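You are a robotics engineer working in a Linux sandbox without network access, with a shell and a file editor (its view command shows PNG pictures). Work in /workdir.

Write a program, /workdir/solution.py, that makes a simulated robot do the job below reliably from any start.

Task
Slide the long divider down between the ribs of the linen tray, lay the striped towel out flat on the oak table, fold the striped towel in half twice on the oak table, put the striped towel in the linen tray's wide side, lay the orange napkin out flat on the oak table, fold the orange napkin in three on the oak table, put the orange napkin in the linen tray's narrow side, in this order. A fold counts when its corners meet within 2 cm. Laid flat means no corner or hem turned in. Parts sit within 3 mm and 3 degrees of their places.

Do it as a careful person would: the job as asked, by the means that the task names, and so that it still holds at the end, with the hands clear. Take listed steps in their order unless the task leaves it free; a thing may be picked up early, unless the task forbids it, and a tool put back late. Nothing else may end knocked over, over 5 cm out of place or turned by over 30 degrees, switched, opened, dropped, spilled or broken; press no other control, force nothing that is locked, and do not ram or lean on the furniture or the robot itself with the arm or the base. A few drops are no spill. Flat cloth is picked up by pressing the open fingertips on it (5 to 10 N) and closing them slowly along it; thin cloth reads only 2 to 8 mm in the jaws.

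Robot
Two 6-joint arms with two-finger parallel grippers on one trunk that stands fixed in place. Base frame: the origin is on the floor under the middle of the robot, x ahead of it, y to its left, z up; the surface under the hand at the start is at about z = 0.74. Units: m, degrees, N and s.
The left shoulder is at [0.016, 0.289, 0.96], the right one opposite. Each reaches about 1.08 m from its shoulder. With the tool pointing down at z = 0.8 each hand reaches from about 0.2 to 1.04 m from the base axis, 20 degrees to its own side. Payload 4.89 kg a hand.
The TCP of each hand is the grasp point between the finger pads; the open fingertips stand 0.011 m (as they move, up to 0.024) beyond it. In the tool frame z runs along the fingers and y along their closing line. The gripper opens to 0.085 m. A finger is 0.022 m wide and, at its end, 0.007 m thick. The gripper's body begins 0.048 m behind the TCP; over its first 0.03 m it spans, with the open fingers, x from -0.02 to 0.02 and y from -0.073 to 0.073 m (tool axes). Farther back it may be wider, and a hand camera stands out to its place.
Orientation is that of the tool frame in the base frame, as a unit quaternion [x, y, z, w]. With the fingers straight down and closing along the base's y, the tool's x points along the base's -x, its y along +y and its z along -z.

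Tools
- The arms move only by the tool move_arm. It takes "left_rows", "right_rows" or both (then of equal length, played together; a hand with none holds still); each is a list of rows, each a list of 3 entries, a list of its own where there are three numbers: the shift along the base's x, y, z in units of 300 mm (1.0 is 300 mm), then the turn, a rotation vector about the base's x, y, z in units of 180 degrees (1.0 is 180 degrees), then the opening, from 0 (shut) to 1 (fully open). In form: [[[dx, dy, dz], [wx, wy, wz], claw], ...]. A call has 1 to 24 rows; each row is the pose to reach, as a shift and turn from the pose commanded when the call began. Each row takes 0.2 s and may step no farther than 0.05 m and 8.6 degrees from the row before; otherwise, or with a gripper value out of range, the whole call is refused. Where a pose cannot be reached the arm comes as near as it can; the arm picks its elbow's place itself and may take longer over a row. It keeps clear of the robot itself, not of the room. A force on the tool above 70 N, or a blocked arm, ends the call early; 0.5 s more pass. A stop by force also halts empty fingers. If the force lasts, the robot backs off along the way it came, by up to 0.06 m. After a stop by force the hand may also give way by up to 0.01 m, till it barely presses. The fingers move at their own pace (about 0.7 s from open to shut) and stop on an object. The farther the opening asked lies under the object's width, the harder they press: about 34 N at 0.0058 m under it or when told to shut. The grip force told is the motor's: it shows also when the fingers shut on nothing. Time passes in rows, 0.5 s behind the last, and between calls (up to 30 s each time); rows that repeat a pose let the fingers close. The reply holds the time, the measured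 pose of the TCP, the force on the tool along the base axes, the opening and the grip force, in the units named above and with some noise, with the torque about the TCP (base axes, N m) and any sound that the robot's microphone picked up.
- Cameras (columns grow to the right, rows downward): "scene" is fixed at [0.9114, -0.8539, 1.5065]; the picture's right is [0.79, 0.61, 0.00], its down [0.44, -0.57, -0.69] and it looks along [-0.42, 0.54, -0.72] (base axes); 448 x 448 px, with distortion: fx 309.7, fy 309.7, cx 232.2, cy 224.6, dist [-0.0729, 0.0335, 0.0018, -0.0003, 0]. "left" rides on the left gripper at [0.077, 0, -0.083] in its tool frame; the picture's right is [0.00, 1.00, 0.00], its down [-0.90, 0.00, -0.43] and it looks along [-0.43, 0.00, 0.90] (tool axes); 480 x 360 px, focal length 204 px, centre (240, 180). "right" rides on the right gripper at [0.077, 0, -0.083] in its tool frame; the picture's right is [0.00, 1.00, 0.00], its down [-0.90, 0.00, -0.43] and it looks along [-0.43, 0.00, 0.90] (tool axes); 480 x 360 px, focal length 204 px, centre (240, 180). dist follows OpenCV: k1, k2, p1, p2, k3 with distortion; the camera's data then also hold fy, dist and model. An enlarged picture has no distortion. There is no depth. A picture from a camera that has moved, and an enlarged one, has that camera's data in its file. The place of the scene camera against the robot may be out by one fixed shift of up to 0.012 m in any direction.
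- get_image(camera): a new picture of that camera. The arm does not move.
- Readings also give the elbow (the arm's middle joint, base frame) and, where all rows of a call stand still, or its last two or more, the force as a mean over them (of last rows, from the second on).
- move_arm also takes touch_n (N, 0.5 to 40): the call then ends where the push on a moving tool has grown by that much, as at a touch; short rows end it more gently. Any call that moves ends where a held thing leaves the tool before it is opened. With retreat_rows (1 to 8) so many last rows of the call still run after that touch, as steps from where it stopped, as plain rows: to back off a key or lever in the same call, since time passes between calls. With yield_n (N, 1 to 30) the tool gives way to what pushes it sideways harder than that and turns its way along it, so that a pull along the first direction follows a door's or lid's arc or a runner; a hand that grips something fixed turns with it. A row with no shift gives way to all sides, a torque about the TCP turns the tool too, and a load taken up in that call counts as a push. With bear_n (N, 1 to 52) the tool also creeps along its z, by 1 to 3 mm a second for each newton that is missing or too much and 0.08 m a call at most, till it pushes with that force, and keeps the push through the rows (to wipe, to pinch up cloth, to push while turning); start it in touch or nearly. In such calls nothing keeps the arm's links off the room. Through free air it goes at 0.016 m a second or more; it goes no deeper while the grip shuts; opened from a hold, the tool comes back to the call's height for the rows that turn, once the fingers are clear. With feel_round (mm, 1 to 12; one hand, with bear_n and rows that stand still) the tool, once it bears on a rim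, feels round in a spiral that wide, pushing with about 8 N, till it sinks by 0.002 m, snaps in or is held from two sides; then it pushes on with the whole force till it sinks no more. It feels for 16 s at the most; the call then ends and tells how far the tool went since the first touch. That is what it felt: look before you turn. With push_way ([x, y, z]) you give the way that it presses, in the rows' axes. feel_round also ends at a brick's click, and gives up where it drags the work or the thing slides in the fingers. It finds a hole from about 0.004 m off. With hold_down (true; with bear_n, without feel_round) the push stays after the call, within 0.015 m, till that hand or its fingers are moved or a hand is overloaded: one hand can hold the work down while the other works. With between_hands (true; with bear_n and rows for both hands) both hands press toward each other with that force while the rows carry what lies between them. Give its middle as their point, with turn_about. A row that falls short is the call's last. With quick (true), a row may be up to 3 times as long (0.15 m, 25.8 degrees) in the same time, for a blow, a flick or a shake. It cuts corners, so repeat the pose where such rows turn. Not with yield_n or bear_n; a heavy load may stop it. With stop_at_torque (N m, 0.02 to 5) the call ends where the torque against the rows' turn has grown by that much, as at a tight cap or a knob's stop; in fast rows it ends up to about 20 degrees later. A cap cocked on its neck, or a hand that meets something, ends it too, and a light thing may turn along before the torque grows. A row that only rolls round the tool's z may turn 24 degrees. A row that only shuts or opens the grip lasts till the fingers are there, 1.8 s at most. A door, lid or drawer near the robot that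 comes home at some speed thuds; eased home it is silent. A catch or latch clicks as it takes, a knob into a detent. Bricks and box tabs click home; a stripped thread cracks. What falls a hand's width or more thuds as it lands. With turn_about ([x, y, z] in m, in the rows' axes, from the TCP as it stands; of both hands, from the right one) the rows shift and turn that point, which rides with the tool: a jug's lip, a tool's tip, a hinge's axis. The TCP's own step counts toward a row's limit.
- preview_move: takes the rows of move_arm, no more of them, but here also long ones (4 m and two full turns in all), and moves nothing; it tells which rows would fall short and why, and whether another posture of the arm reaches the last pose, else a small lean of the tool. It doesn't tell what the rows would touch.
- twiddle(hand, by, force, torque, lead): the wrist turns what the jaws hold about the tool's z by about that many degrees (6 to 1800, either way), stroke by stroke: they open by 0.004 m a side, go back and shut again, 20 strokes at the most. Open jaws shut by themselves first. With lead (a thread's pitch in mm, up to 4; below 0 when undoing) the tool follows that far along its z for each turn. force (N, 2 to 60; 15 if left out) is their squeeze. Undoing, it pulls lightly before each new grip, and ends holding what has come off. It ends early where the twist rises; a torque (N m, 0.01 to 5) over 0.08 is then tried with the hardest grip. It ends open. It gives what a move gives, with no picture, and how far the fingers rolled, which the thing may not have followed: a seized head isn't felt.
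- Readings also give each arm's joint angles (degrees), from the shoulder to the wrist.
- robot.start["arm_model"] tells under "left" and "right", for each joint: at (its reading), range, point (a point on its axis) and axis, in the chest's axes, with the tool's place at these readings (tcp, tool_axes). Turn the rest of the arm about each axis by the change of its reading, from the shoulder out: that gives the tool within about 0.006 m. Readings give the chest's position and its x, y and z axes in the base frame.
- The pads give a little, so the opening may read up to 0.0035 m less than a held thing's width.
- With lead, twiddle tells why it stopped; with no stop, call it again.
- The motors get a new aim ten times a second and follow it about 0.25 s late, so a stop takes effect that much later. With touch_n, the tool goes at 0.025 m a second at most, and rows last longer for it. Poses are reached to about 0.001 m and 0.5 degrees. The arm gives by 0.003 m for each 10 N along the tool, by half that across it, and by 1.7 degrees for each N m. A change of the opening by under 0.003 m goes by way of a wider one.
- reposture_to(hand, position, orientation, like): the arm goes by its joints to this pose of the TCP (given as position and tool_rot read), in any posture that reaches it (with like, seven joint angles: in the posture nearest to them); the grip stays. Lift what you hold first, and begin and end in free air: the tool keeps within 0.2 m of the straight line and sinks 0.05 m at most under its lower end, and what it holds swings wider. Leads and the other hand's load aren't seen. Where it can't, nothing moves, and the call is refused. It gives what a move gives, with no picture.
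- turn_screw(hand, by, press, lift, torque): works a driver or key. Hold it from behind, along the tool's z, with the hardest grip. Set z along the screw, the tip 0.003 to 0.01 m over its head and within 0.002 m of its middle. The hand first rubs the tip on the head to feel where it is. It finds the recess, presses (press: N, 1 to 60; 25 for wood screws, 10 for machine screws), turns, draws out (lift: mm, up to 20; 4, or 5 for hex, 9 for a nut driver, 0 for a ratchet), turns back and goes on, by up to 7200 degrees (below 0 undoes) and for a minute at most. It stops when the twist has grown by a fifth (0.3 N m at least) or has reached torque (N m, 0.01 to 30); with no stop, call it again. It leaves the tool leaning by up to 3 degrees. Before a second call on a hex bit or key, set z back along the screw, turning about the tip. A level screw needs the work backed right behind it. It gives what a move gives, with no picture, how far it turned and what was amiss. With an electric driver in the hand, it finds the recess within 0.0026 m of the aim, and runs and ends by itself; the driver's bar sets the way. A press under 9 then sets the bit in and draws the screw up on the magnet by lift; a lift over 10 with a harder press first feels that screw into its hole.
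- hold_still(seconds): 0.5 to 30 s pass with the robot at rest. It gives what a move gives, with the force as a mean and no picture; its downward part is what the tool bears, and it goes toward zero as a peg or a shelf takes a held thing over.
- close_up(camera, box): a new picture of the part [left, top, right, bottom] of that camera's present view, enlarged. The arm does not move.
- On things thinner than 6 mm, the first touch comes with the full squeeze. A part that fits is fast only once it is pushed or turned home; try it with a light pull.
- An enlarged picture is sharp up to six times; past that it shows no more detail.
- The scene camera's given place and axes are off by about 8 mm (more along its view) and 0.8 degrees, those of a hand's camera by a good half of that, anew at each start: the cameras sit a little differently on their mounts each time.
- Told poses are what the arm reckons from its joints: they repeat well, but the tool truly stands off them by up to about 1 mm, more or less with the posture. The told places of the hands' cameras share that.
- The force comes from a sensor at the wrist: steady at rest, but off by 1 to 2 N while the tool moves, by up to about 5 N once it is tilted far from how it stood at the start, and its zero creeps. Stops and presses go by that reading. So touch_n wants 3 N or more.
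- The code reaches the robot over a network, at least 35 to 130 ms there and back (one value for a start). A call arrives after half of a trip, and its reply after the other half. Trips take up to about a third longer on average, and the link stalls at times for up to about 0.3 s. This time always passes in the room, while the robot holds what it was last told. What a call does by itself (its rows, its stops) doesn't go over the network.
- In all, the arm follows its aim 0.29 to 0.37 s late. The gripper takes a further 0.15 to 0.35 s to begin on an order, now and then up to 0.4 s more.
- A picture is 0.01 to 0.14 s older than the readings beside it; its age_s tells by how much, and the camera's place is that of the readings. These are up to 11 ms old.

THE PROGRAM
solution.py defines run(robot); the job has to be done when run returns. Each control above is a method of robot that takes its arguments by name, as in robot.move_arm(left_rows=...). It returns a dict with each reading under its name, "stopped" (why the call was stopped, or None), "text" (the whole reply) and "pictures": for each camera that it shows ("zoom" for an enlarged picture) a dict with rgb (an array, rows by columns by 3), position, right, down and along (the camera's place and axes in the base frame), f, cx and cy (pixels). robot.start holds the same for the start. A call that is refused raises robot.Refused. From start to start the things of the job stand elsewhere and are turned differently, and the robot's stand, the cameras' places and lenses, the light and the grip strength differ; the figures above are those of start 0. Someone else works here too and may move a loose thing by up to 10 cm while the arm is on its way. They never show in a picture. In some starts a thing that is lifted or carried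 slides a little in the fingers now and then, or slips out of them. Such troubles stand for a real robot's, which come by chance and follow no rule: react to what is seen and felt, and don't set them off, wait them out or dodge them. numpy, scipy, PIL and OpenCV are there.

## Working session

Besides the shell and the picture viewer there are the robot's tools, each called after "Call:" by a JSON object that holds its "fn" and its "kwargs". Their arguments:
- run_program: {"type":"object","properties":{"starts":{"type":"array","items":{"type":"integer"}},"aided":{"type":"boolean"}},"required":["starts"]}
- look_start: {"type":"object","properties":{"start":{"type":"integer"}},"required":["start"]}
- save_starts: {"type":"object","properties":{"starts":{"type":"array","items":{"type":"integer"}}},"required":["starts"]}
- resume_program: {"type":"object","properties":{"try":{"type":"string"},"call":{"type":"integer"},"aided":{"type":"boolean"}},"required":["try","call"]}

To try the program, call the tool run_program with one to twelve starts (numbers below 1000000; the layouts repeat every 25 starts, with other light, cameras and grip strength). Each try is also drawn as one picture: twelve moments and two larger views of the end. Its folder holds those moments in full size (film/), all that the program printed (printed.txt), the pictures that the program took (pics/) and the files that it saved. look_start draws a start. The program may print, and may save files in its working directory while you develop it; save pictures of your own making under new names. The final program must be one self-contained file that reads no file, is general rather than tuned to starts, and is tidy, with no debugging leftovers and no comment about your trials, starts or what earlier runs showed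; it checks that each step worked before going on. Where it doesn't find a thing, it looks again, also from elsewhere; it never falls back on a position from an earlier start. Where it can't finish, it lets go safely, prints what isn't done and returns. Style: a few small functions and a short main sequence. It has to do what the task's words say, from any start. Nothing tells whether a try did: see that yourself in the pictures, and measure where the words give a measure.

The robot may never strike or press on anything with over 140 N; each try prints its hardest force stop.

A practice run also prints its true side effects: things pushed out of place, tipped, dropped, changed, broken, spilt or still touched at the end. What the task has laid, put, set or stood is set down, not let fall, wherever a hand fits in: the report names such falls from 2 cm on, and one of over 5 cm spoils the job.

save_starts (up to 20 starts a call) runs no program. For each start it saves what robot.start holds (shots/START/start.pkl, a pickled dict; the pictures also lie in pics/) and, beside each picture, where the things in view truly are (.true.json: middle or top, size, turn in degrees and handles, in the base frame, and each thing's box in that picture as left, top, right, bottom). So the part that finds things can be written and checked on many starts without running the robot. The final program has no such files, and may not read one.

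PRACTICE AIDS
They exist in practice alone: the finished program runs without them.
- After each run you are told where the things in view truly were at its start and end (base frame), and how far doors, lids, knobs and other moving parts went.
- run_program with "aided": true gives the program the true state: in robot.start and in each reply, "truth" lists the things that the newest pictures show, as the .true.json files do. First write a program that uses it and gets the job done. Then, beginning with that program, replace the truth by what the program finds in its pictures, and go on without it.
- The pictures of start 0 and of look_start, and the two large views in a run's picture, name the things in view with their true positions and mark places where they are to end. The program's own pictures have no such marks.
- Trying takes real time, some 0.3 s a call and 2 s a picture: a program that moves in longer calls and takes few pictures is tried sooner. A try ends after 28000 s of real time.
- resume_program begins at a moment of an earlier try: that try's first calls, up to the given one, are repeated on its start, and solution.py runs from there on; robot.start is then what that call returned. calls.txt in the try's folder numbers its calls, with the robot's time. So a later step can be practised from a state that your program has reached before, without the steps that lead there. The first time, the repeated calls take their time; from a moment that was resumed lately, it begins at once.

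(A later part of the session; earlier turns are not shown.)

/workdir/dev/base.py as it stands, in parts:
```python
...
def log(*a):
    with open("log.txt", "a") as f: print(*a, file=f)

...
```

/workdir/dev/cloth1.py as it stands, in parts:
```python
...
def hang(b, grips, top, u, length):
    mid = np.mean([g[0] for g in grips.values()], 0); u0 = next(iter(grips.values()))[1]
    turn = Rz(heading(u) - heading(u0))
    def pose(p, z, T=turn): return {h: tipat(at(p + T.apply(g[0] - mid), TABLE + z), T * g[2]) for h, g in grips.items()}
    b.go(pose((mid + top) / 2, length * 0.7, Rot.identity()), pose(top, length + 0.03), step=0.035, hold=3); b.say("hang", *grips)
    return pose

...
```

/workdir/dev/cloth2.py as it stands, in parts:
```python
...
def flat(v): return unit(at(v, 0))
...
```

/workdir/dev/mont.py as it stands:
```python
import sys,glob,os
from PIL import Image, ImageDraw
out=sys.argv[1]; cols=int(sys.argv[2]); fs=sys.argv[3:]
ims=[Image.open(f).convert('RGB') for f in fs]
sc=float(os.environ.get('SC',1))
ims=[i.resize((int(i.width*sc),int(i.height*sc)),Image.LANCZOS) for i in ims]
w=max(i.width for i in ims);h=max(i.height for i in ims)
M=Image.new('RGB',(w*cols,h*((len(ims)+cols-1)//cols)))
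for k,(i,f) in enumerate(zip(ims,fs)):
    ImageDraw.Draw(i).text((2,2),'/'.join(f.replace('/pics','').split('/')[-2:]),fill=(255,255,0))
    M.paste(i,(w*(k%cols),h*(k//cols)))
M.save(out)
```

View /tmp/m.png

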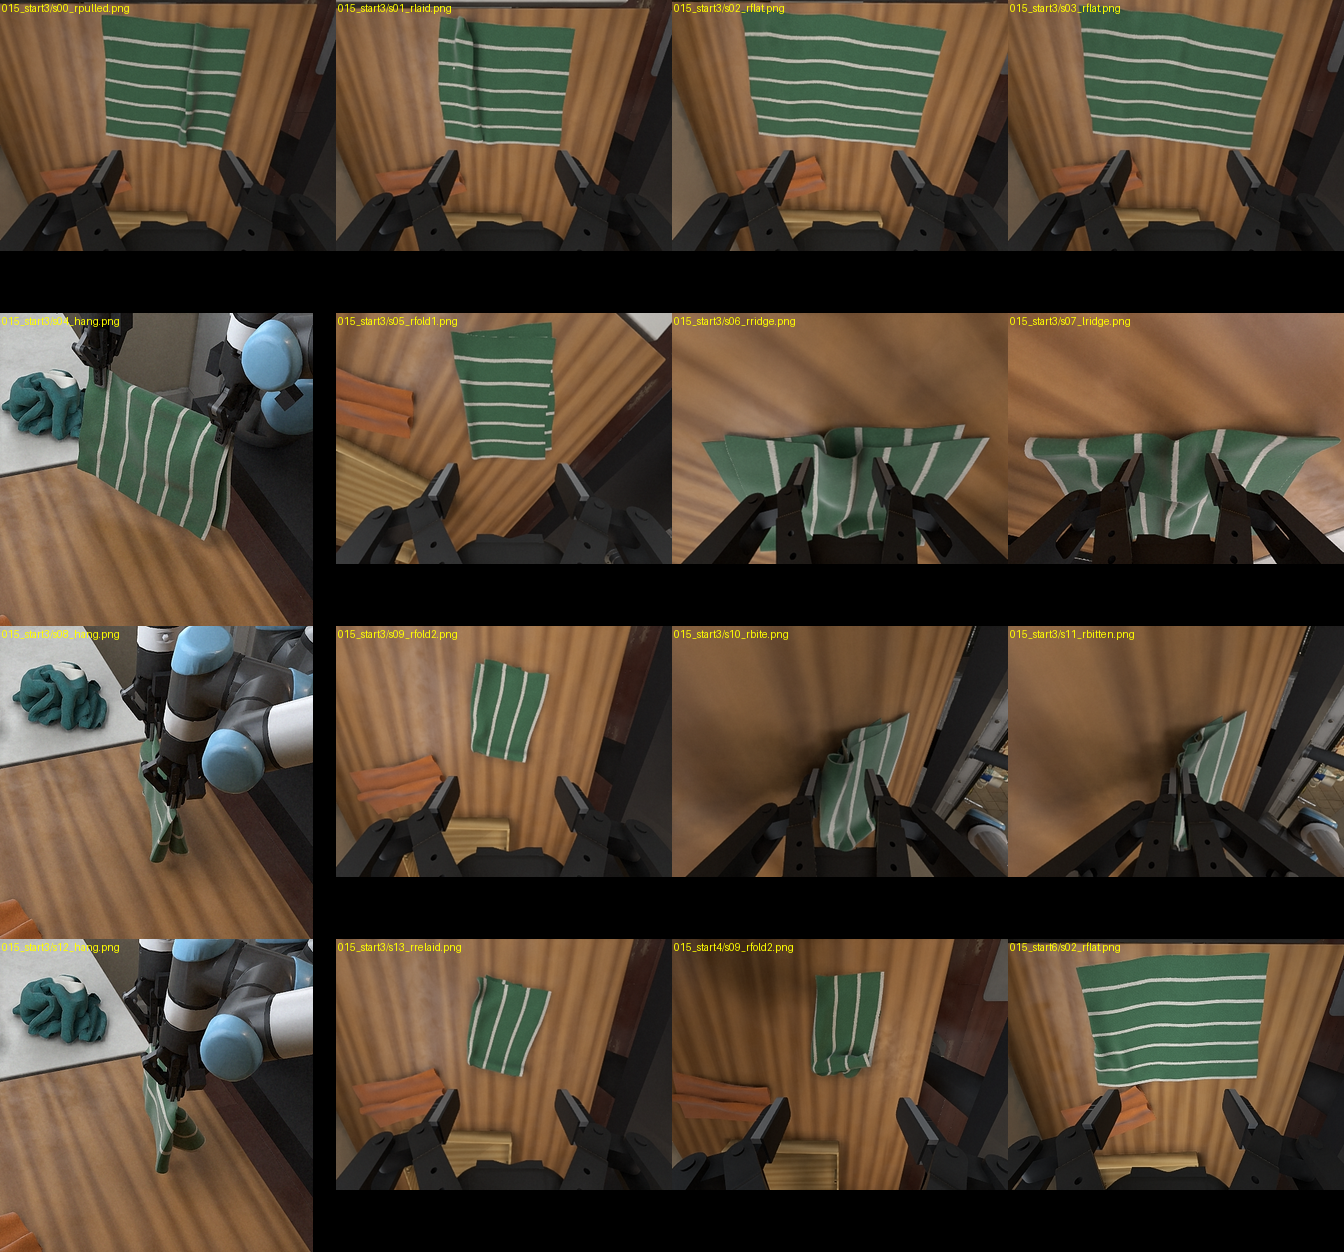

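View /workdir/start0/pics/000_scene.png

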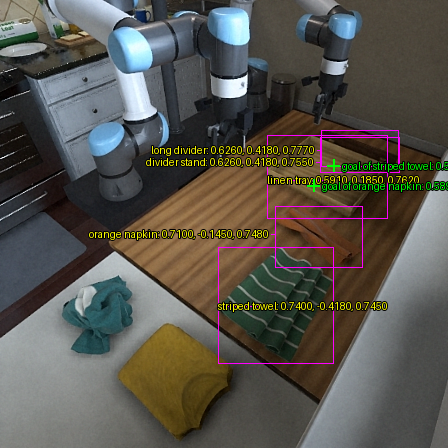

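```bash
cd /workdir && cat > /tmp/a.py <<'E'
import glob,re,numpy as np
np.set_printoptions(precision=1,suppress=True,linewidth=200)
for d in sorted(glob.glob('runs/01[245]_*')):
    L=open(d+'/log.txt').read().split('\n'); flat=None; hang=None
    for i,l in enumerate(L):
        if l.startswith('## ') and i+1<len(L) and 'own' in L[i+1]:
            c=np.array(eval(L[i+1].split('own')[1].split('outline')[0]))
            tag=l.split()[1]
            if tag.startswith('flat'): flat=c
            if tag=='hang': hang=c
            if tag=='fold1' and flat is not None:
                v=flat[0]+flat[3]-flat[1]-flat[2]; v/=np.linalg.norm(v)
                sh=[(flat[3]-flat[0])@v,(flat[2]-flat[1])@v]
                w=c[0]+c[3]-c[1]-c[2]; w/=np.linalg.norm(w); u=np.cross(w,[0,0,1])
                hw=hang[0]+hang[3]-hang[1]-hang[2]; hw/=np.linalg.norm(hw); hu=np.cross(hw,[0,0,1])
                print(d,'shear',np.array(sh)*1000,'hang lat',np.array([(hang[3]-hang[0])@hw,(hang[2]-hang[1])@hw])*1000,'hang sep',np.array([(hang[3]-hang[0])@hu,(hang[2]-hang[1])@hu])*1000,'z',(hang[:,2]-.74)*1000,'lat',np.array([(c[3]-c[0])@w,(c[2]-c[1])@w])*1000,'len',np.array([(c[3]-c[0])@u,(c[2]-c[1])@u])*1000)
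E
python3 /tmp/a.py; python3 -c "
import json
for t in json.load(open('/workdir/shots/0/pics/000_scene.true.json')): print(t)" | cut -c1-900
```

```text
runs/012_start14 shear [44.1  2.7] hang lat [24.6 66.5] hang sep [-91.2  35.1] z [144. 196.   1.  41.] lat [23.  56.6] len [-107.8 -186. ]
runs/012_start2 shear [-13.4 -10.3] hang lat [-4.9 -3.5] hang sep [31.   3.7] z [21. 18. 13. 17.] lat [-6.9 -4.5] len [4.3 2.1]
runs/012_start3 shear [-21.3 -29.9] hang lat [58.7  4.4] hang sep [ 24.6 -69. ] z [ 1.  1. 90. 92.] lat [ 51.1 -11.2] len [109.9  19.2]
runs/012_start5 shear [-30.2 -52.7] hang lat [-15.8 -20.5] hang sep [-60.4 -23.7] z [ 1. 18. 75. 71.] lat [-11.  -12.1] len [29.1 52. ]
runs/012_start6 shear [ 7.9 10.5] hang lat [72.5 79.1] hang sep [-0.1 26.4] z [  1. 191.  49.  61.] lat [75.  48.7] len [124.1 -99.9]
runs/012_start9 shear [24.5 13.4] hang lat [136.8  91.8] hang sep [ 67.9 -92.8] z [  1.  19. 160. 156.] lat [81.8 41.1] len [273.9 102.3]
runs/014_start0 shear [-12.1 -10. ] hang lat [-57.1 -53.1] hang sep [ 5.1 12.3] z [41. 19. 17.  2.] lat [-53.7 -51.6] len [ 3.9 10.6]
runs/014_start1 shear [-13.8 -12.8] hang lat [-42.9 -44.4] hang sep [13.1 12.5] z [40. 21. 28.  1.] lat [-51.4 -53. ] len [-39.2  23. ]
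runs/014_start11 shear [-8.4 -5.4] hang lat [-37.1 -41.1] hang sep [50.  18.8] z [35. 20. 20.  1.] lat [-38.3 -42.2] len [-43.3   0.8]
runs/014_start12 shear [ -6.5 -70.8] hang lat [-58.7 -85.9] hang sep [207.1  87.1] z [144. 131.   1.   1.] lat [-66.2 -99.2] len [ 46.4 -53.3]
runs/014_start14 shear [-47.4 -10.8] hang lat [-18.4 -17.5] hang sep [164.7 108.8] z [109. 108.   1.   1.] lat [-22.  -23.3] len [ 26.9 -24.6]
runs/014_start2 shear [25.6 28.1] hang lat [65.7 67.8] hang sep [91.3 97.5] z [ 59. 115.   1.   1.] lat [74.  65.8] len [ 19.  -38.4]
runs/014_start23 shear [-29.1 -38.7] hang lat [-38.3 -44.9] hang sep [36.8  5.6] z [34. 29. 17.  1.] lat [-38.6 -53.7] len [-39.3 -13.3]
runs/014_start3 shear [-18.5 -16.8] hang lat [-36.6 -40. ] hang sep [28.9 -3.7] z [34. 23. 15.  1.] lat [-40.5 -39.4] len [-4.3  5.6]
runs/014_start4 shear [-10.6  -6.7] hang lat [ -9.5 -11.5] hang sep [49.8 30.7] z [35. 33.  1.  1.] lat [-10.9  -7.8] len [33.2 33.9]
runs/014_start6 shear [-9.4 -1.4] hang lat [-10.4 -10.1] hang sep [38.9 25.8] z [37. 31.  2.  1.] lat [-10.2  -7.2] len [-4.5 33.8]
runs/015_start23 shear [-6.2 -7.2] hang lat [-26.9 -24.2] hang sep [9.9 9.1] z [42. 44. 45. 16.] lat [-25.1 -23.9] len [-21.8   3.1]
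runs/015_start3 shear [-11.3 -13.1] hang lat [-28.6 -25.7] hang sep [20.7 13.6] z [43. 43. 45. 21.] lat [-30.7 -29.8] len [-17.3  10.5]
runs/015_start4 shear [-10.5 -11.3] hang lat [-21.8 -15.3] hang sep [17.9  5.8] z [40. 40. 60. 44.] lat [-14.9 -14.7] len [31.9 39.1]
time_s
things
```

```bash
cd /workdir && ls dev runs | tr '\n' ' '; cat dev/e8.py | head -80
```

```text
dev: base.py cloth1.py cloth2.py e1.py e10.py e11.py e2.py e3.py e4.py e5.py e6.py e7.py e8.py e9.py mont.py sum.py  runs: 002_start1 004_start0 005_start0 006_start0 007_start0 007_start22 007_start4 007_start9 008_start0 008_start18 008_start19 008_start5 009_start0 009_start1 009_start10 009_start11 009_start12 009_start16 009_start2 009_start3 009_start5 009_start6 009_start7 009_start8 010_start0 010_start1 010_start12 010_start18 010_start19 010_start2 010_start23 010_start5 010_start9 011_start1 011_start11 011_start12 011_start14 011_start15 011_start2 011_start23 011_start3 011_start4 011_start5 011_start6 011_start9 012_start1 012_start11 012_start12 012_start14 012_start15 012_start2 012_start23 012_start3 012_start4 012_start5 012_start6 012_start9 013_start2 014_start0 014_start1 014_start11 014_start12 014_start14 014_start2 014_start23 014_start3 014_start4 014_start5 014_start6 014_start9 015_start0 015_start1 015_start11 015_start12 015_start14 015_start2 015_start23 015_start3 015_start4 015_start5 015_start6 015_start9 VAR = {0.662: dict(v=1, stag=0.010, lean=15, l1=118, f=4),   #2
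       0.657: dict(v=1, stag=0.014, lean=20, l1=28, f=6),  #3
       0.619: dict(v=2, stag=0.014, lean=15, l1=118, f=4),  #5
       0.73: dict(v=2, stag=0.010, lean=22, l1=28, f=6),   #6
       0.704: dict(v=3, stag=0.018, lean=15, l1=118, f=4),   #14
       0.712: dict(v=3, stag=0.014, lean=25, l1=28, f=3),  #9
       0.593: dict(nap=1, at=0.03, f=4),  #11
       0.633: dict(nap=1, at=0.07, f=6),  #23
       0.653: dict(nap=1, at=0.13, f=4),  #1
       0.746: dict(nap=1, at=0.03, f=6),  #4
       0.663: dict(nap=1, at=0.07, f=4),  #12
       0.715: dict(nap=1, at=0.13, f=3)}  #15
def untuck(b, V, N, u, h):
    g = inset(outline(b, N), u, 0.045, 0.02); pinch(b, g); mid, pose = frame(g)
    carry(b, pose(mid - u * h * 0.4, h), pose(mid + u * 0.0, 0.11), pose(mid - u * 0.09, 0.015), step=0.03)
    release(b, g); report(b, N, "untucked")
    slide(b, inset(outline(b, N), u, 0.015, 0.03), u * 0.14, V["f"])
def halve(b, N, g, half, start, line, look=False):
    pinch(b, g, look=look); mid, pose = frame(g)
    u = way(line - 90) * start[1]; p = start[0]
    carry(b, pose(mid, half * 0.6), pose(mid, half + 0.03), pose(p - u * 0.03, half + 0.02, line), step=0.03, hold=3)
    b.say("hang", *g); report(b, N, "hang"); b.show(N, "hang", at(p, 0.85))
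    carry(b, pose(p + u * half * 0.75, half * 0.45, line), pose(p + u * (half + 0.01), 0.008, line), step=0.02)
    report(b, N, "laid"); release(b, g, shift=u * 0.02)
    return u
def towel(b, V, tab, tray):
    N = TOWEL
    p, q, _, _ = side(outline(b, N), -X); m = (p + q) / 2
    pinch(b, {"right": (m + 0.045 * X, tool(90))}, 0.06, steps=3)
    x0 = max(tab[0] - 0.3, 0.36) + (0.08 if V["v"] == 3 else 0)
    carry(b, {"right": tipat([x0, m[1] + 0.02, 0.76], tool(90))}, step=0.04); release(b, ["right"], 0.05)
    top_view(b, N, "dragged"); ctr = np.array([0.55, m[1] + 0.02, 0])
    if V["v"] == 1: slide(b, inset(outline(b, N), X, 0.014, 0.03), X * 0.2, V["f"])
    if V["v"] == 2:
        g = inset(outline(b, N), X, 0.031, 0.022); pinch(b, g); mid, pose = frame(g); top = at([0.33, ctr[1]], 0)
        carry(b, pose((mid + top) / 2, 0.28), pose(top, 0.41, 90), step=0.035, hold=3)
        carry(b, pose(top + X * 0.34, 0.05, 90), pose(top + X * 0.36, 0.03, 90), pose(top + X * 0.33, 0.01, 90), step=0.03)
        release(b, g); top_view(b, N, "laid")
        slide(b, inset(outline(b, N), X, 0.014, 0.03), X * 0.1, V["f"])
    if V["v"] == 3: untuck(b, V, N, -X, 0.33)
    for k in range(3):
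        if top_view(b, N, "flat") > 0.97: break
        if k == 0: slide(b, inset(outline(b, N), -X, 0.014, 0.03), -X * 0.06, V["f"])
        if k == 1: slide(b, inset(outline(b, N), X, 0.014, 0.03), X * 0.1, V["f"]); top_view(b, N, "flat"); untuck(b, V, N, -X, 0.14)
    c = own(b, N); p, q = (c[0] + c[3]) / 2, (c[1] + c[2]) / 2; v = flat(p - q); l1 = V["l1"]
    u0 = way(heading(v) - 90); off = -u0 * V["stag"] / 2
    work = np.array([max(0.48, tab[0] - 0.19), tab[1] - 0.3, 0])
    u = halve(b, N, pair(p - v * 0.02 + off, q + v * 0.02 + off), 0.2, (work - way(l1 - 90) * 0.11, 1), l1)
    top_view(b, N, "fold1", l1); c = own(b, N); log("ERR1", [((c[i] - c[j]) @ u, (c[i] - c[j]) @ way(l1)) for i, j in ((3, 0), (2, 1))])
    p, q, _, _ = side(outline(b, N), u); free = (c[2] + c[3]) / 2
    g = pair(free + u * 0.015, (p + q) / 2 - u * 0.022, (V["lean"], V["lean"]))
    u = halve(b, N, g, 0.127, (work - X * 0.06, 1), 90, look=True)
    top_view(b, N, "fold2"); c = own(b, N); log("ERR2", (c - c.mean(0)).round(3).tolist())
    p, q, _, _ = side(outline(b, N), u); r = tool(heading(p - q) % 180 - 180)
    b.go({"right": tipat([0.45, -0.6, 1.0], tool(90))})
    pinch(b, {"left": ((p + q) / 2 - u * 0.022, r)}, 0.06, look=True)
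    goal = tray + Y * 0.071
    carry(b, {"left": tipat(at(b.tip("left"), 0.97), r)}, {"left": tipat(at(goal - Y * 0.07, 0.97), tool(0))}, step=0.03, hold=3); b.show(N, "carry", at(goal, 0.85)); report(b, N, "carry")
    carry(b, {"left": tipat(at(goal - Y * 0.07, 0.89), tool(0))}, {"left": tipat(at(goal + Y * 0.03, 0.81), tool(0))}, {"left": tipat(at(goal + Y * 0.055, 0.758), tool(0))}, step=0.02)
    release(b, ["left"]); b.go({"left": view(at(goal, 1.08), 0, -5)}); snap(b, "left", "tray"); report(b, N, "tray")
    c = own(b, N); log("ERR3", (c - c.mean(0)).round(3).tolist())
def napkin(b, V, tab, tray):
    N = NAPKIN; L = 0.265
    c = own(b, N); d = flat(c[2] - c[3]); p, q, _, _ = side(outline(b, N), -X); m = (p + q) / 2 + d * 0.035
    pinch(b, {"right": (m, tool(heading(d)))}, 0.075, steps=3)
    end = np.array([max(0.37, tab[0] - 0.3), tab[1] - 0.42, 0.76])
    carry(b, {"right": tipat(end + way(35) * 0.25, tool(20))}, {"right": tipat(end, tool(35))}, step=0.04); release(b, ["right"], 0.06)
    top_view(b, N, "dragged", 35)
    c = own(b, N); u = way(heading(c[2] - c[3]) + 90)
    slide(b, inset(outline(b, N), u, 0.012, 0.03), way(120) * 0.2, V["f"])
    for k in range(4):
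        if top_view(b, N, "flat", 35) > 0.97: break
        if k == 0: untuck(b, V, N, way(-60), 0.2)
        if k == 1: slide(b, inset(outline(b, N), way(120), 0.014, 0.03), way(120) * 0.08, V["f"])
        if k == 2: untuck(b, V, N, way(-60), 0.14)
    u = way(120); p, q, P, Q = side(own(b, N), u); v = flat(p - q); u = flat(p + q - P - Q)
    g = pair(P + (p - P) / 3 - v * 0.02, Q + (q - Q) / 3 + v * 0.02); pinch(b, g); mid, pose = frame(g); R = L / 3
    carry(b, pose(mid + u * R * 0.4, 0.05), pose(mid + u * R, R - 0.02), pose(mid + u * (R * 1.5), 0.045), pose(mid + u * (2 * R - 0.02), 0.01), step=0.015)
    b.show(N, "z", mid, 0.2); release(b, g, shift=u * 0.02); top_view(b, N, "z", 35)
    p, q, P, Q = side(outline(b, N), way(210)); d = flat(P + Q - p - q); s = V["at"]; r = tool(heading(d))
```

```bash
cd /workdir && cat dev/e7.py | cut -c1-220; echo ------; head -c 2600 dev/e6.py; echo; echo -----; head -c 2200 dev/e5.py; ls runs/011_start3 runs/010_start1 | tr '\n' ' '
```

```text
VAR = {0.662: dict(gap=0.04, kind="d", rel=3, steps=2),   #2
       0.657: dict(gap=0.04, kind="d", rel=0, steps=1),  #3
       0.619: dict(gap=0.04, kind="d", rel=5, steps=1),  #5
       0.73: dict(gap=0.04, kind="d", rel=0, steps=2),   #6
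       0.704: dict(gap=0.04, kind="d", rel=3, steps=3),   #14
       0.712: dict(gap=0.036, kind="diag", rel=3, roll=0, steps=2),  #9
       0.593: dict(gap=0.036, kind="diag", rel=0, roll=25, steps=2),  #11
       0.633: dict(gap=0.032, kind="small", rel=3, roll=20, steps=2),  #23
       0.653: dict(nap=1, gap=0.04, kind="d", rel=3, steps=2),  #1
       0.746: dict(nap=1, gap=0.04, kind="d", rel=0, steps=1),  #4
       0.663: dict(nap=1, gap=0.036, kind="diag", rel=3, roll=25, steps=2),  #12
       0.715: dict(nap=1, gap=0.032, kind="small", rel=0, roll=25, steps=2)}  #15
LEAN = (10, 5)
def order(c, e):
    return e if (c[e[0]] - c[e[1]]) @ [0.4, 1, 0] > 0 else e[::-1]
def flatten(b, V, N, L, ctr, first):
    for k in range(4):
        c = corners(b, N); e = order(c, (3, 2) if k % 2 == 0 else (0, 1))
        g = edge_grips(c[e[0]], c[e[1]], c.mean(0), 0.031, 0.022, LEAN)
        b.go({h: tipat(at(g[h][0], 0.86), g[h][2]) for h in g})
        pinch(b, g, 0.04, steps=V["steps"])
        u = X * np.sign(g["left"][1][0]); H = L - 0.05; end = ctr + u * (L / 2 - 0.05)
        pose = hang(b, g, end - u * (H + 0.03), u, H)
        b.go(pose(end - u * 0.04, 0.03), pose(end, 0.006), step=0.03); b.say("laid", *g)
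        unpinch(b, HANDS, u, 0.04, V["rel"])
        t = b.show(N, "flat", ctr); c = corners(b, N)
        log("SIDES", np.linalg.norm(c - np.roll(c, 1, 0), axis=1), t["lies_open"], t["top_z"])
        if t["lies_open"] > 0.96: return
def over(b, V, N, e, target, ctr):
    c = corners(b, N); e = order(c, e); gap = V["gap"]
    g = edge_grips(c[e[0]], c[e[1]], ctr, gap / 2 + 0.007, 0.02, LEAN if V["kind"] == "small" else (0, 0))
    u = g["left"][1]; v = unit(at(c[e[0]] - c[e[1]], 0)); out = {"left": v, "right": -v}; spin = {h: 0 for h in g}
    back = {h: u * (gap + 0.007) - out[h] * 0.02 for h in g}
    if V["kind"] == "diag":
        for h, i in zip(HANDS, e):
            d = unit(u + out[h]); a = np.degrees(np.arcsin(np.cross(u, d)[2]))
            g[h] = (at(c[i] - d * (gap / 2 + 0.016), TABLE), d, Rz(a) * g[h][2]); spin[h] = -2 * a
            back[h] = unit(u - out[h]) * (gap + 0.016)
    b.go({h: tipat(at(g[h][0], 0.84), g[h][2]) for h in g})
    pinch(b, g, gap, steps=V["steps"])
    def way(t):
        w = {}
        for (h, (p, d, r)), q in zip(g.items(), target()):
            q = q + back[h]; f = (1 - np.cos(np.pi * t)) / 2
            z = TABLE + max(0.016 + 0.35 * np.linalg.norm(at(q - p, 0)) * np.sin(np.pi * t) ** 1.5, 0.025 if t < 0.5 else 0)
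            w[h] = tipat(at(p + (q - p) * f, z), Rz(spin[h] * f) * Rot.from_rotvec(np.cross(d, UP) * np.radians(V["roll"]) * f) * r)
        return w
    ts = np.linspace(0, 1, 13)[1:]
    b.go(*[way(t) for t in ts[:8]], step=0.03)
    b.go(*[way(t) for t in ts[8:]], step=0.02); b.say("end", *g); b.show(N, "end", ctr); snap(b, "right", "end")
    b.go({h: (None, None, 0.3) for h in g})
    b.go({h: (b.pos(h) + UP * 0.006 - unit(back[h]) * 0.035,) for h in g}, {h: tipat(b.tip(h) + UP * 0.1, g[h][2]) for h in g}, step=0.02)
def drape(b, V, N, L, n, ctr):
    c = corners(b, N); e = (0, 1) if c[0][0] > c[3][0] else (2, 3); f = order(c, (2, 3) if e == (0, 1) else (0, 1)); e = order(c, e)
    g = edge_grips(c[e[0]], c[e[1]], c.mean(0), 0.031, 0.022, LEAN)
    b.go({h: tipat(at(g[h][0], 0.86), g[h][2]) for h in g})
    pinch(b, g, 0.04, steps=V["steps"])
    u = X; s = 0.051; H = L - s; P = L / n; d = u * (-1) ** (n - 1)
    p0 = ctr - d * P / 2
    pose = hang(b, g, p0 - d * 0.04, u, H); log("hung", corners(b, N).tolist())
    b.go(pose(p0 + d * 0.02, H - 0.01), pose(p0 + d * (P + 0.02), H - P), step=0.02); b.show(N, "p1", ctr); snap(b, "right", "p1")
    p0 = at(corners(b, N)[list(f)].mean(0), 0)
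    if n == 2:
        b.go(pose(p0 + d * (s + 0.03), 0.035), step=0.02); b.show(N, "p2", ctr)
        p0 = at(corners(b, N)[list(f)].mean(0), 0)
        b.go(pose(p0 + d * s, 0.009), step=0.015)
    else:
        b.go(pose(p0, H - 2 * P + 0.005), step=0.015); b.show(N, "p2", ctr); snap(b, "right", "p2")
        b.go(pose(p0 + d * (P - s), 0.012), step=0.01)
    b.show(N, "end", ctr); snap(b, "right", "end")
    unpinch(b, HANDS, u, 0.04, V["rel"])
def trials(b, N, rng, places):
    for k in range(4):
        p, u, ids = places(k)
        W = dict(gap=float(rng.choice([0.04, 0.06])), force=float(rng.choice([5, 10, 20]))); m = float(rng.choice([0.011, 0.011, -0.004]))
        r = Rot.from_rotvec(np.cross(UP, u) * np.radians(5 if m < 0 else 0)) * tool(0)
        pinch(b, {"right": (p - u * (W["gap"] / 2 + m), u, r)}, tries=1, steps=3, lift=0.04, **W)
        log("ML", W, m, b.width("right"), corners(b, N)[ids, 2]); snap(b, "right", "ml"); b.show(N, "ml", p, 0.15)
        b.go({"right": tipat(at(b.tip("right"), TABLE + 0.01), tool(0))}); unpinch(b, ["right"], u * 0.3, W["gap"], 3)
def towel(b, V, rng):
    N = "striped towel"
    c = corners(b, N); m = (c[0] + c[1]) / 2
    pinch(b, {"right": (m + 0.03 * X, -X, tool(90))}, 0.07, steps=4)
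    b.go({"right": tipat([0.43, m[1] + 0.02, 0.76], tool(90))}, step=0.04)
    b.go({"right": (None, None, 0.6)})
    b.go({"right": (b.pos("right") + UP * 0.06,)})
    b.go({"right": tipat([0.55, m[1] - 0.1, 0.87], tool(90)), "left": tipat([0.55, m[1] + 0.3, 0.92], tool(-90, 10))})
    ctr = np.array([0.56, m[1] + 0.01, 0.76])
    flatten(b, V, N, 0.415, ctr, 0)
    c = corners(b, N); near, far = ((0, 1), (2, 3)) if c[0][0] < c[3][0] else ((2, 3), (0, 1))
    if V["kind"] == "d": drape(b, V, N, 0.415, 2, ctr - X * 0.03)
    else: over(b, V, N, near, lambda: corners(b, N)[list(order(c, far))], ctr)
    t = top_view(b, N, "fold1"); c = corners(b, N); log(t); log("ERR1", c[0] - c[3], c[1] - c[2])
    def places(k):
        c = corners(b, N); ids = [0, 3] if k % 2 else [1, 2]; sg = np.sign(c[ids[0]][1] - c[:, 1].mean())
        return np.array([c[ids, 0].min() - 0.022, sg * (sg * c[ids, 1]).min(), 0]), Y * sg, ids
    trials(b, N, rng, places)
def napkin(b, V, rng):
    N = "orange napkin"
    c = corners(b, N); d = unit(at(c[2] - c[3], 0)); m = (c[0] + c[3]) / 2 + d * 0.05
    pinch(b, {"right": (m, -X, tool(heading(d)))}, 0.06, steps=3)
    b.go({"right": tipat(at(m - [0.1, 0.02, 0], 0.76), tool(25))}, {"right": tipat([0.47, m[1] - 0.25, 0.76], tool(60))}, step=0.04)
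    b.go({"right": (None, None, 0.6)})
    b.go({"right": (b.pos("right") + UP * 0.06,)})
    top_view(b, N, "dragged"); ctr = np.array([0.55, m[1] - 0.1, 0.76]); L = 0.263
    flatten(b, V, N, L, ctr, 0)
    c = corners(b, N); near, far = ((0, 1), (2, 3)) if c[0][0] < c[3][0] else ((2, 3), (0, 1))
    if V["kind"] == "d": drape(b, V, N, L, 3, ctr)
    else:
        over(b, V, N, near, lambda: corners(b, N)[list(order(c, far))] - X * L / 3, c.mean(0))
        b.show(N, "fold1", ctr)
        over(b, V, N, far, lambda: corners(b, N)[list(order(c, near))] - X * (L / 3 - 0.008), c.mean(0))
    t = top_view(b, N, "done"); log(t)
    def places(k):
        c = corners(b, N); ids = [0, 3] if k % 2 else [1, 2]; sg = np.sign(c[ids[0]][1] - c[:, 1].mean())
        return np.array([c[ids, 0].mean(), sg * (sg * c[ids, 1]).min(), 0]), Y * sg, ids
    trials(b, N, rng, places)
def run(robot):
    b = Bot(robot); t0 = time.time()
    V = VAR[truth(robot.start)["linen tray"]["centre"][0]]; log(V)
    rng = np.random.default_rng(int(1e4 * robot.start["left_position"][0]))
    try: (napkin if V.get("nap") else towel)(b, V, rng)
    except Exception as e:
        import traceback; log(traceback.format_exc()); print(repr(e))
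    print(time.time() - t0)
------
VAR = {0.591: dict(gap=0.04, lean=(25, 20), roll=0, arc=0.35, arc2=0.35),   #0
       0.619: dict(gap=0.04, lean=(15, 15), roll=30, arc=0.35, arc2=0.35),  #5
       0.676: dict(gap=0.032, lean=(10, 10), roll=30, arc=0.2, arc2=0.15),  #18
       0.596: dict(gap=0.032, lean=(10, 10), roll=0, arc=0.2, arc2=0.15),   #19
       0.662: dict(gap=0.036, lean=(5, 5), roll=15, arc=0.35, arc2=0.35, two=1),  #2
       0.633: dict(gap=0.036, lean=(5, 5), roll=0, arc=0.45, arc2=0.3, two=1),  #23
       0.653: dict(nap=1, gap=0.04, lean=(10, 5), roll=0, arc=0.35),  #1
       0.712: dict(nap=1, gap=0.032, lean=(10, 5), roll=30, arc=0.35),  #9
       0.663: dict(nap=1, gap=0.032, lean=(10, 5), roll=0, arc=0.35)}  #12
X = np.array([1.0, 0, 0]); Y = np.array([0, 1.0, 0])
def towel(b, V):
    N = "striped towel"; s = V["gap"] / 2 + 0.011
    c = corners(b, N); m = (c[0] + c[1]) / 2
    pinch(b, {"right": (m + 0.03 * X, -X, tool(90))}, 0.07)
    b.go({"right": tipat([0.39, m[1] + 0.02, 0.76], tool(90))}, step=0.04)
    b.go({"right": (None, None, 0.6)})
    b.go({"right": (b.pos("right") + UP * 0.06,)})
    b.go({"right": tipat([0.55, m[1] - 0.1, 0.87], tool(90)), "left": tipat([0.55, m[1] + 0.3, 0.92], tool(-90, 10))})
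    ctr = [0.55, m[1], 0.78]
    c = np.array(b.show(N, "dragged", ctr)["own_corners"])
    g = edge_grips(c[3], c[2], c.mean(0), s, 0.022, V["lean"])
    pinch(b, g, V["gap"]); snap(b, "right")
    yc = (c[2] + c[3])[1] / 2
    lay(b, g, np.array([0.69 if yc < -0.36 else 0.73, yc, 0]), X, 0.37, N, ctr)
    c = np.array(b.show(N, "flat", ctr)["own_corners"])
    i, j = ((3, 2), (0, 1)) if V.get("two") else ((0, 1), (3, 2))
    g = edge_grips(c[i[0]], c[i[1]], c.mean(0), s, 0.022, V["lean"])
    pinch(b, g, V["gap"])
    def tg():
        k = corners(b, N)
        return {h: x[0] for h, x in edge_grips(k[j[0]], k[j[1]], c.mean(0), s + V["gap"] / 2, 0.022, V["lean"]).items()}
    fold(b, g, tg, V["roll"], V["arc"], 0.012, N, ctr)
    t = top_view(b, N, "fold1"); c = np.array(t["own_corners"]); log(t["corners"]); log("ERR1", c[0] - c[3], c[1] - c[2])
    l, r = c[j[0]], c[j[1]]
    w = unit(at(l - r, 0)); back = np.cross(UP, w)
    if V.get("two"):
        b.go({"right": tipat(at(l, 0.9), tool(0)), "left": tipat(at(l + [0.2, 0.2, 0], 0.95), tool(-150))})
        g = edge_grips(l - back * 0.2, l, np.array(t["centre"]), s, 0.022, (10, 5))
        tg = lambda: {h: x[0] for h, x in edge_grips(corners(b, N)[j[1]] - back * 0.2, corners(b, N)[j[1]], np.array(t["centre"]), s + V["gap"] / 2, 0.022, V["lean"]).items()}
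    else:
        g = {"right": (at(l + back * 0.095 
-----
def pinch(b, h, p, u, yaw, gap, force=7, roll=0, lat=0, mode="move", lean=0):
    r = Rot.from_rotvec(np.cross(UP, u) * np.radians(roll)) * tool(yaw, lean)
    def pose(z): return {h: tipat(at(p + u * gap / 2, z), r, gap / 0.085)}
    b.go(pose(TABLE + 0.04), pose(TABLE + 0.012))
    b.go({h: (None,)}, rows=6, bear_n=force); b.say("bear", h)
    for k in range(3):
        w = b.width(h); b.claw[h] = w / 0.085
        ws = list(np.linspace(w, 0.006, 2 + int(w / (0.012 if mode == "still" else 0.004))))[1:] + [0, 0]
        p0 = b.pos(h); v = np.cross(u, UP) * (0.0003 if mode == "move" else 0)
        if not b.go(*[{h: (p0 - u * lat * (w - x) / 2 + v * (-1) ** i, None, x / 0.085)} for i, x in enumerate(ws)], bear_n=force): break
    b.say("shut", h)
    b.go({h: (b.pos(h) + UP * 0.025,)}, step=0.01); b.say("up", h)
    return b.width(h) > 0.0008
def run(robot):
    b = Bot(robot); t0 = time.time(); h = "right"
    T = truth(robot.start); N = "striped towel"
    rng = np.random.default_rng(int(1e4 * robot.start["left_position"][0]))
    c = np.array(T[N]["own_corners"])
    m = (c[0] + c[1]) / 2
    X = np.array([1.0, 0, 0])
    b.go({h: tipat(at(m, 0.85), tool(90))})
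    for k in range(3):
        V = dict(gap=float(rng.choice([0.06, 0.08])), mode=str(rng.choice(["move", "still"])))
        ok = pinch(b, h, m + V["gap"] * X, -X, 90, **V)
        log("RES drag", V, ok, b.width(h), b.last[h + "_gripper_force"])
        if ok: break
    else: return
    b.go({h: tipat([m[0] - 0.2, m[1] + 0.02, 0.76], tool(90))}, step=0.04)
    b.go({h: (None, None, 0.6)})
    b.go({h: tipat([m[0] - 0.12, m[1], 0.82], tool(0))})
    for k in range(6):
        c = np.array(truth(b.last)[N]["own_corners"])
        a, e = (c[0], c[3]) if k % 2 else (c[1], c[2])
        u = np.cross(UP, unit(at(e - a, 0))) * (1 if k % 2 else -1)
        q = a + unit(e - a) * 0.09
        V = dict(gap=float(rng.choice([0.04, 0.06])), mode=str(rng.choice(["move", "move", "still"])), force=int(rng.choice([6, 10])), lean=int(rng.choice([0, 0, 15])))
        s = V["gap"] + 0.012
        if rng.random() < 0.6:
            s = 0.028; V["roll"] = int(rng.choice([0, 2, 4]))
        ok = pinch(b, h, q - u * s, u, heruns/010_start1: calls.txt film film.png log.txt pics printed.txt s00_right.png s01_dragged.png s02_right.png s03_hang.png s04_flat.png solution.py  runs/011_start3: calls.txt film film.png log.txt pics printed.txt s00_flat.png s01_flat.png s02_flat.png s03_flat.png s04_p1.png s05_rightp1.png s06_p2.png s07_end.png s08_rightend.png s09_rightfold1.png s10_fold1.png s11_rightml.png s12_ml.png s13_rightml.png s14_ml.png s15_rightml.png s16_ml.png s17_rightml.png s18_ml.png solution.py 
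```

```bash
cd /workdir && for s in 2 3 5 6 14 9 11 23; do echo $s $(grep -E "ERR1|SIDES" runs/011_start$s/log.txt | cut -c1-70 | tail -2| tr '\n' ' '); done; SC=0.7 python3 dev/mont.py /tmp/m.png 4 runs/011_start3/s0[46789]*.png runs/011_start{2,5,6,14}/s*rightfold1.png runs/011_start{9,11,23}/s*rightfold1.png runs/011_start{23,11}/s*end.png
```

```text
2 SIDES [0.4344 0.2893 0.4083 0.2873] 0.98 0.758 ERR1 [ 0.005 0.017 -0.002] [ 0.068 -0.003 -0.002]
3 SIDES [0.296 0.2921 0.248 0.2949] 0.77 0.761 ERR1 [ 0.108 -0.006 -0.003] [ 0.091 -0.013 -0.002]
5 SIDES [0.3599 0.2593 0.1992 0.2796] 0.74 0.768 ERR1 [ 0.106 0.003 -0.002] [ 0.077 0.003 -0.001]
6 SIDES [0.3381 0.2331 0.4202 0.291 ] 0.82 0.763 ERR1 [ 0.079 -0.005 -0.005] [0.087 0.067 0.003]
14 SIDES [0.33 0.2791 0.2761 0.2806] 0.77 0.764 ERR1 [0.028 0.01 0. ] [ 0.069 -0.001 0.011]
9 SIDES [0.2813 0.2761 0.323 0.2938] 0.81 0.76 ERR1 [-0.119 -0.071 0.008] [-0.083 0.067 0.014]
11 SIDES [0.4469 0.293 0.4293 0.2827] 0.99 0.751
23 SIDES [0.2561 0.254 0.3437 0.2884] 0.8 0.769 ERR1 [-0.053 0.004 -0.001] [-0.152 0.016 0.01 ]Traceback (most recent call last):
  File "/workdir/dev/mont.py", line 4, in <module>
    ims=[Image.open(f).convert('RGB') for f in fs]
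         ~~~~~~~~~~^^^
    fp = builtins.open(filename, "rb")
FileNotFoundError: [Errno 2] No such file or directory: 'runs/011_start11/s*rightfold1.png'
```

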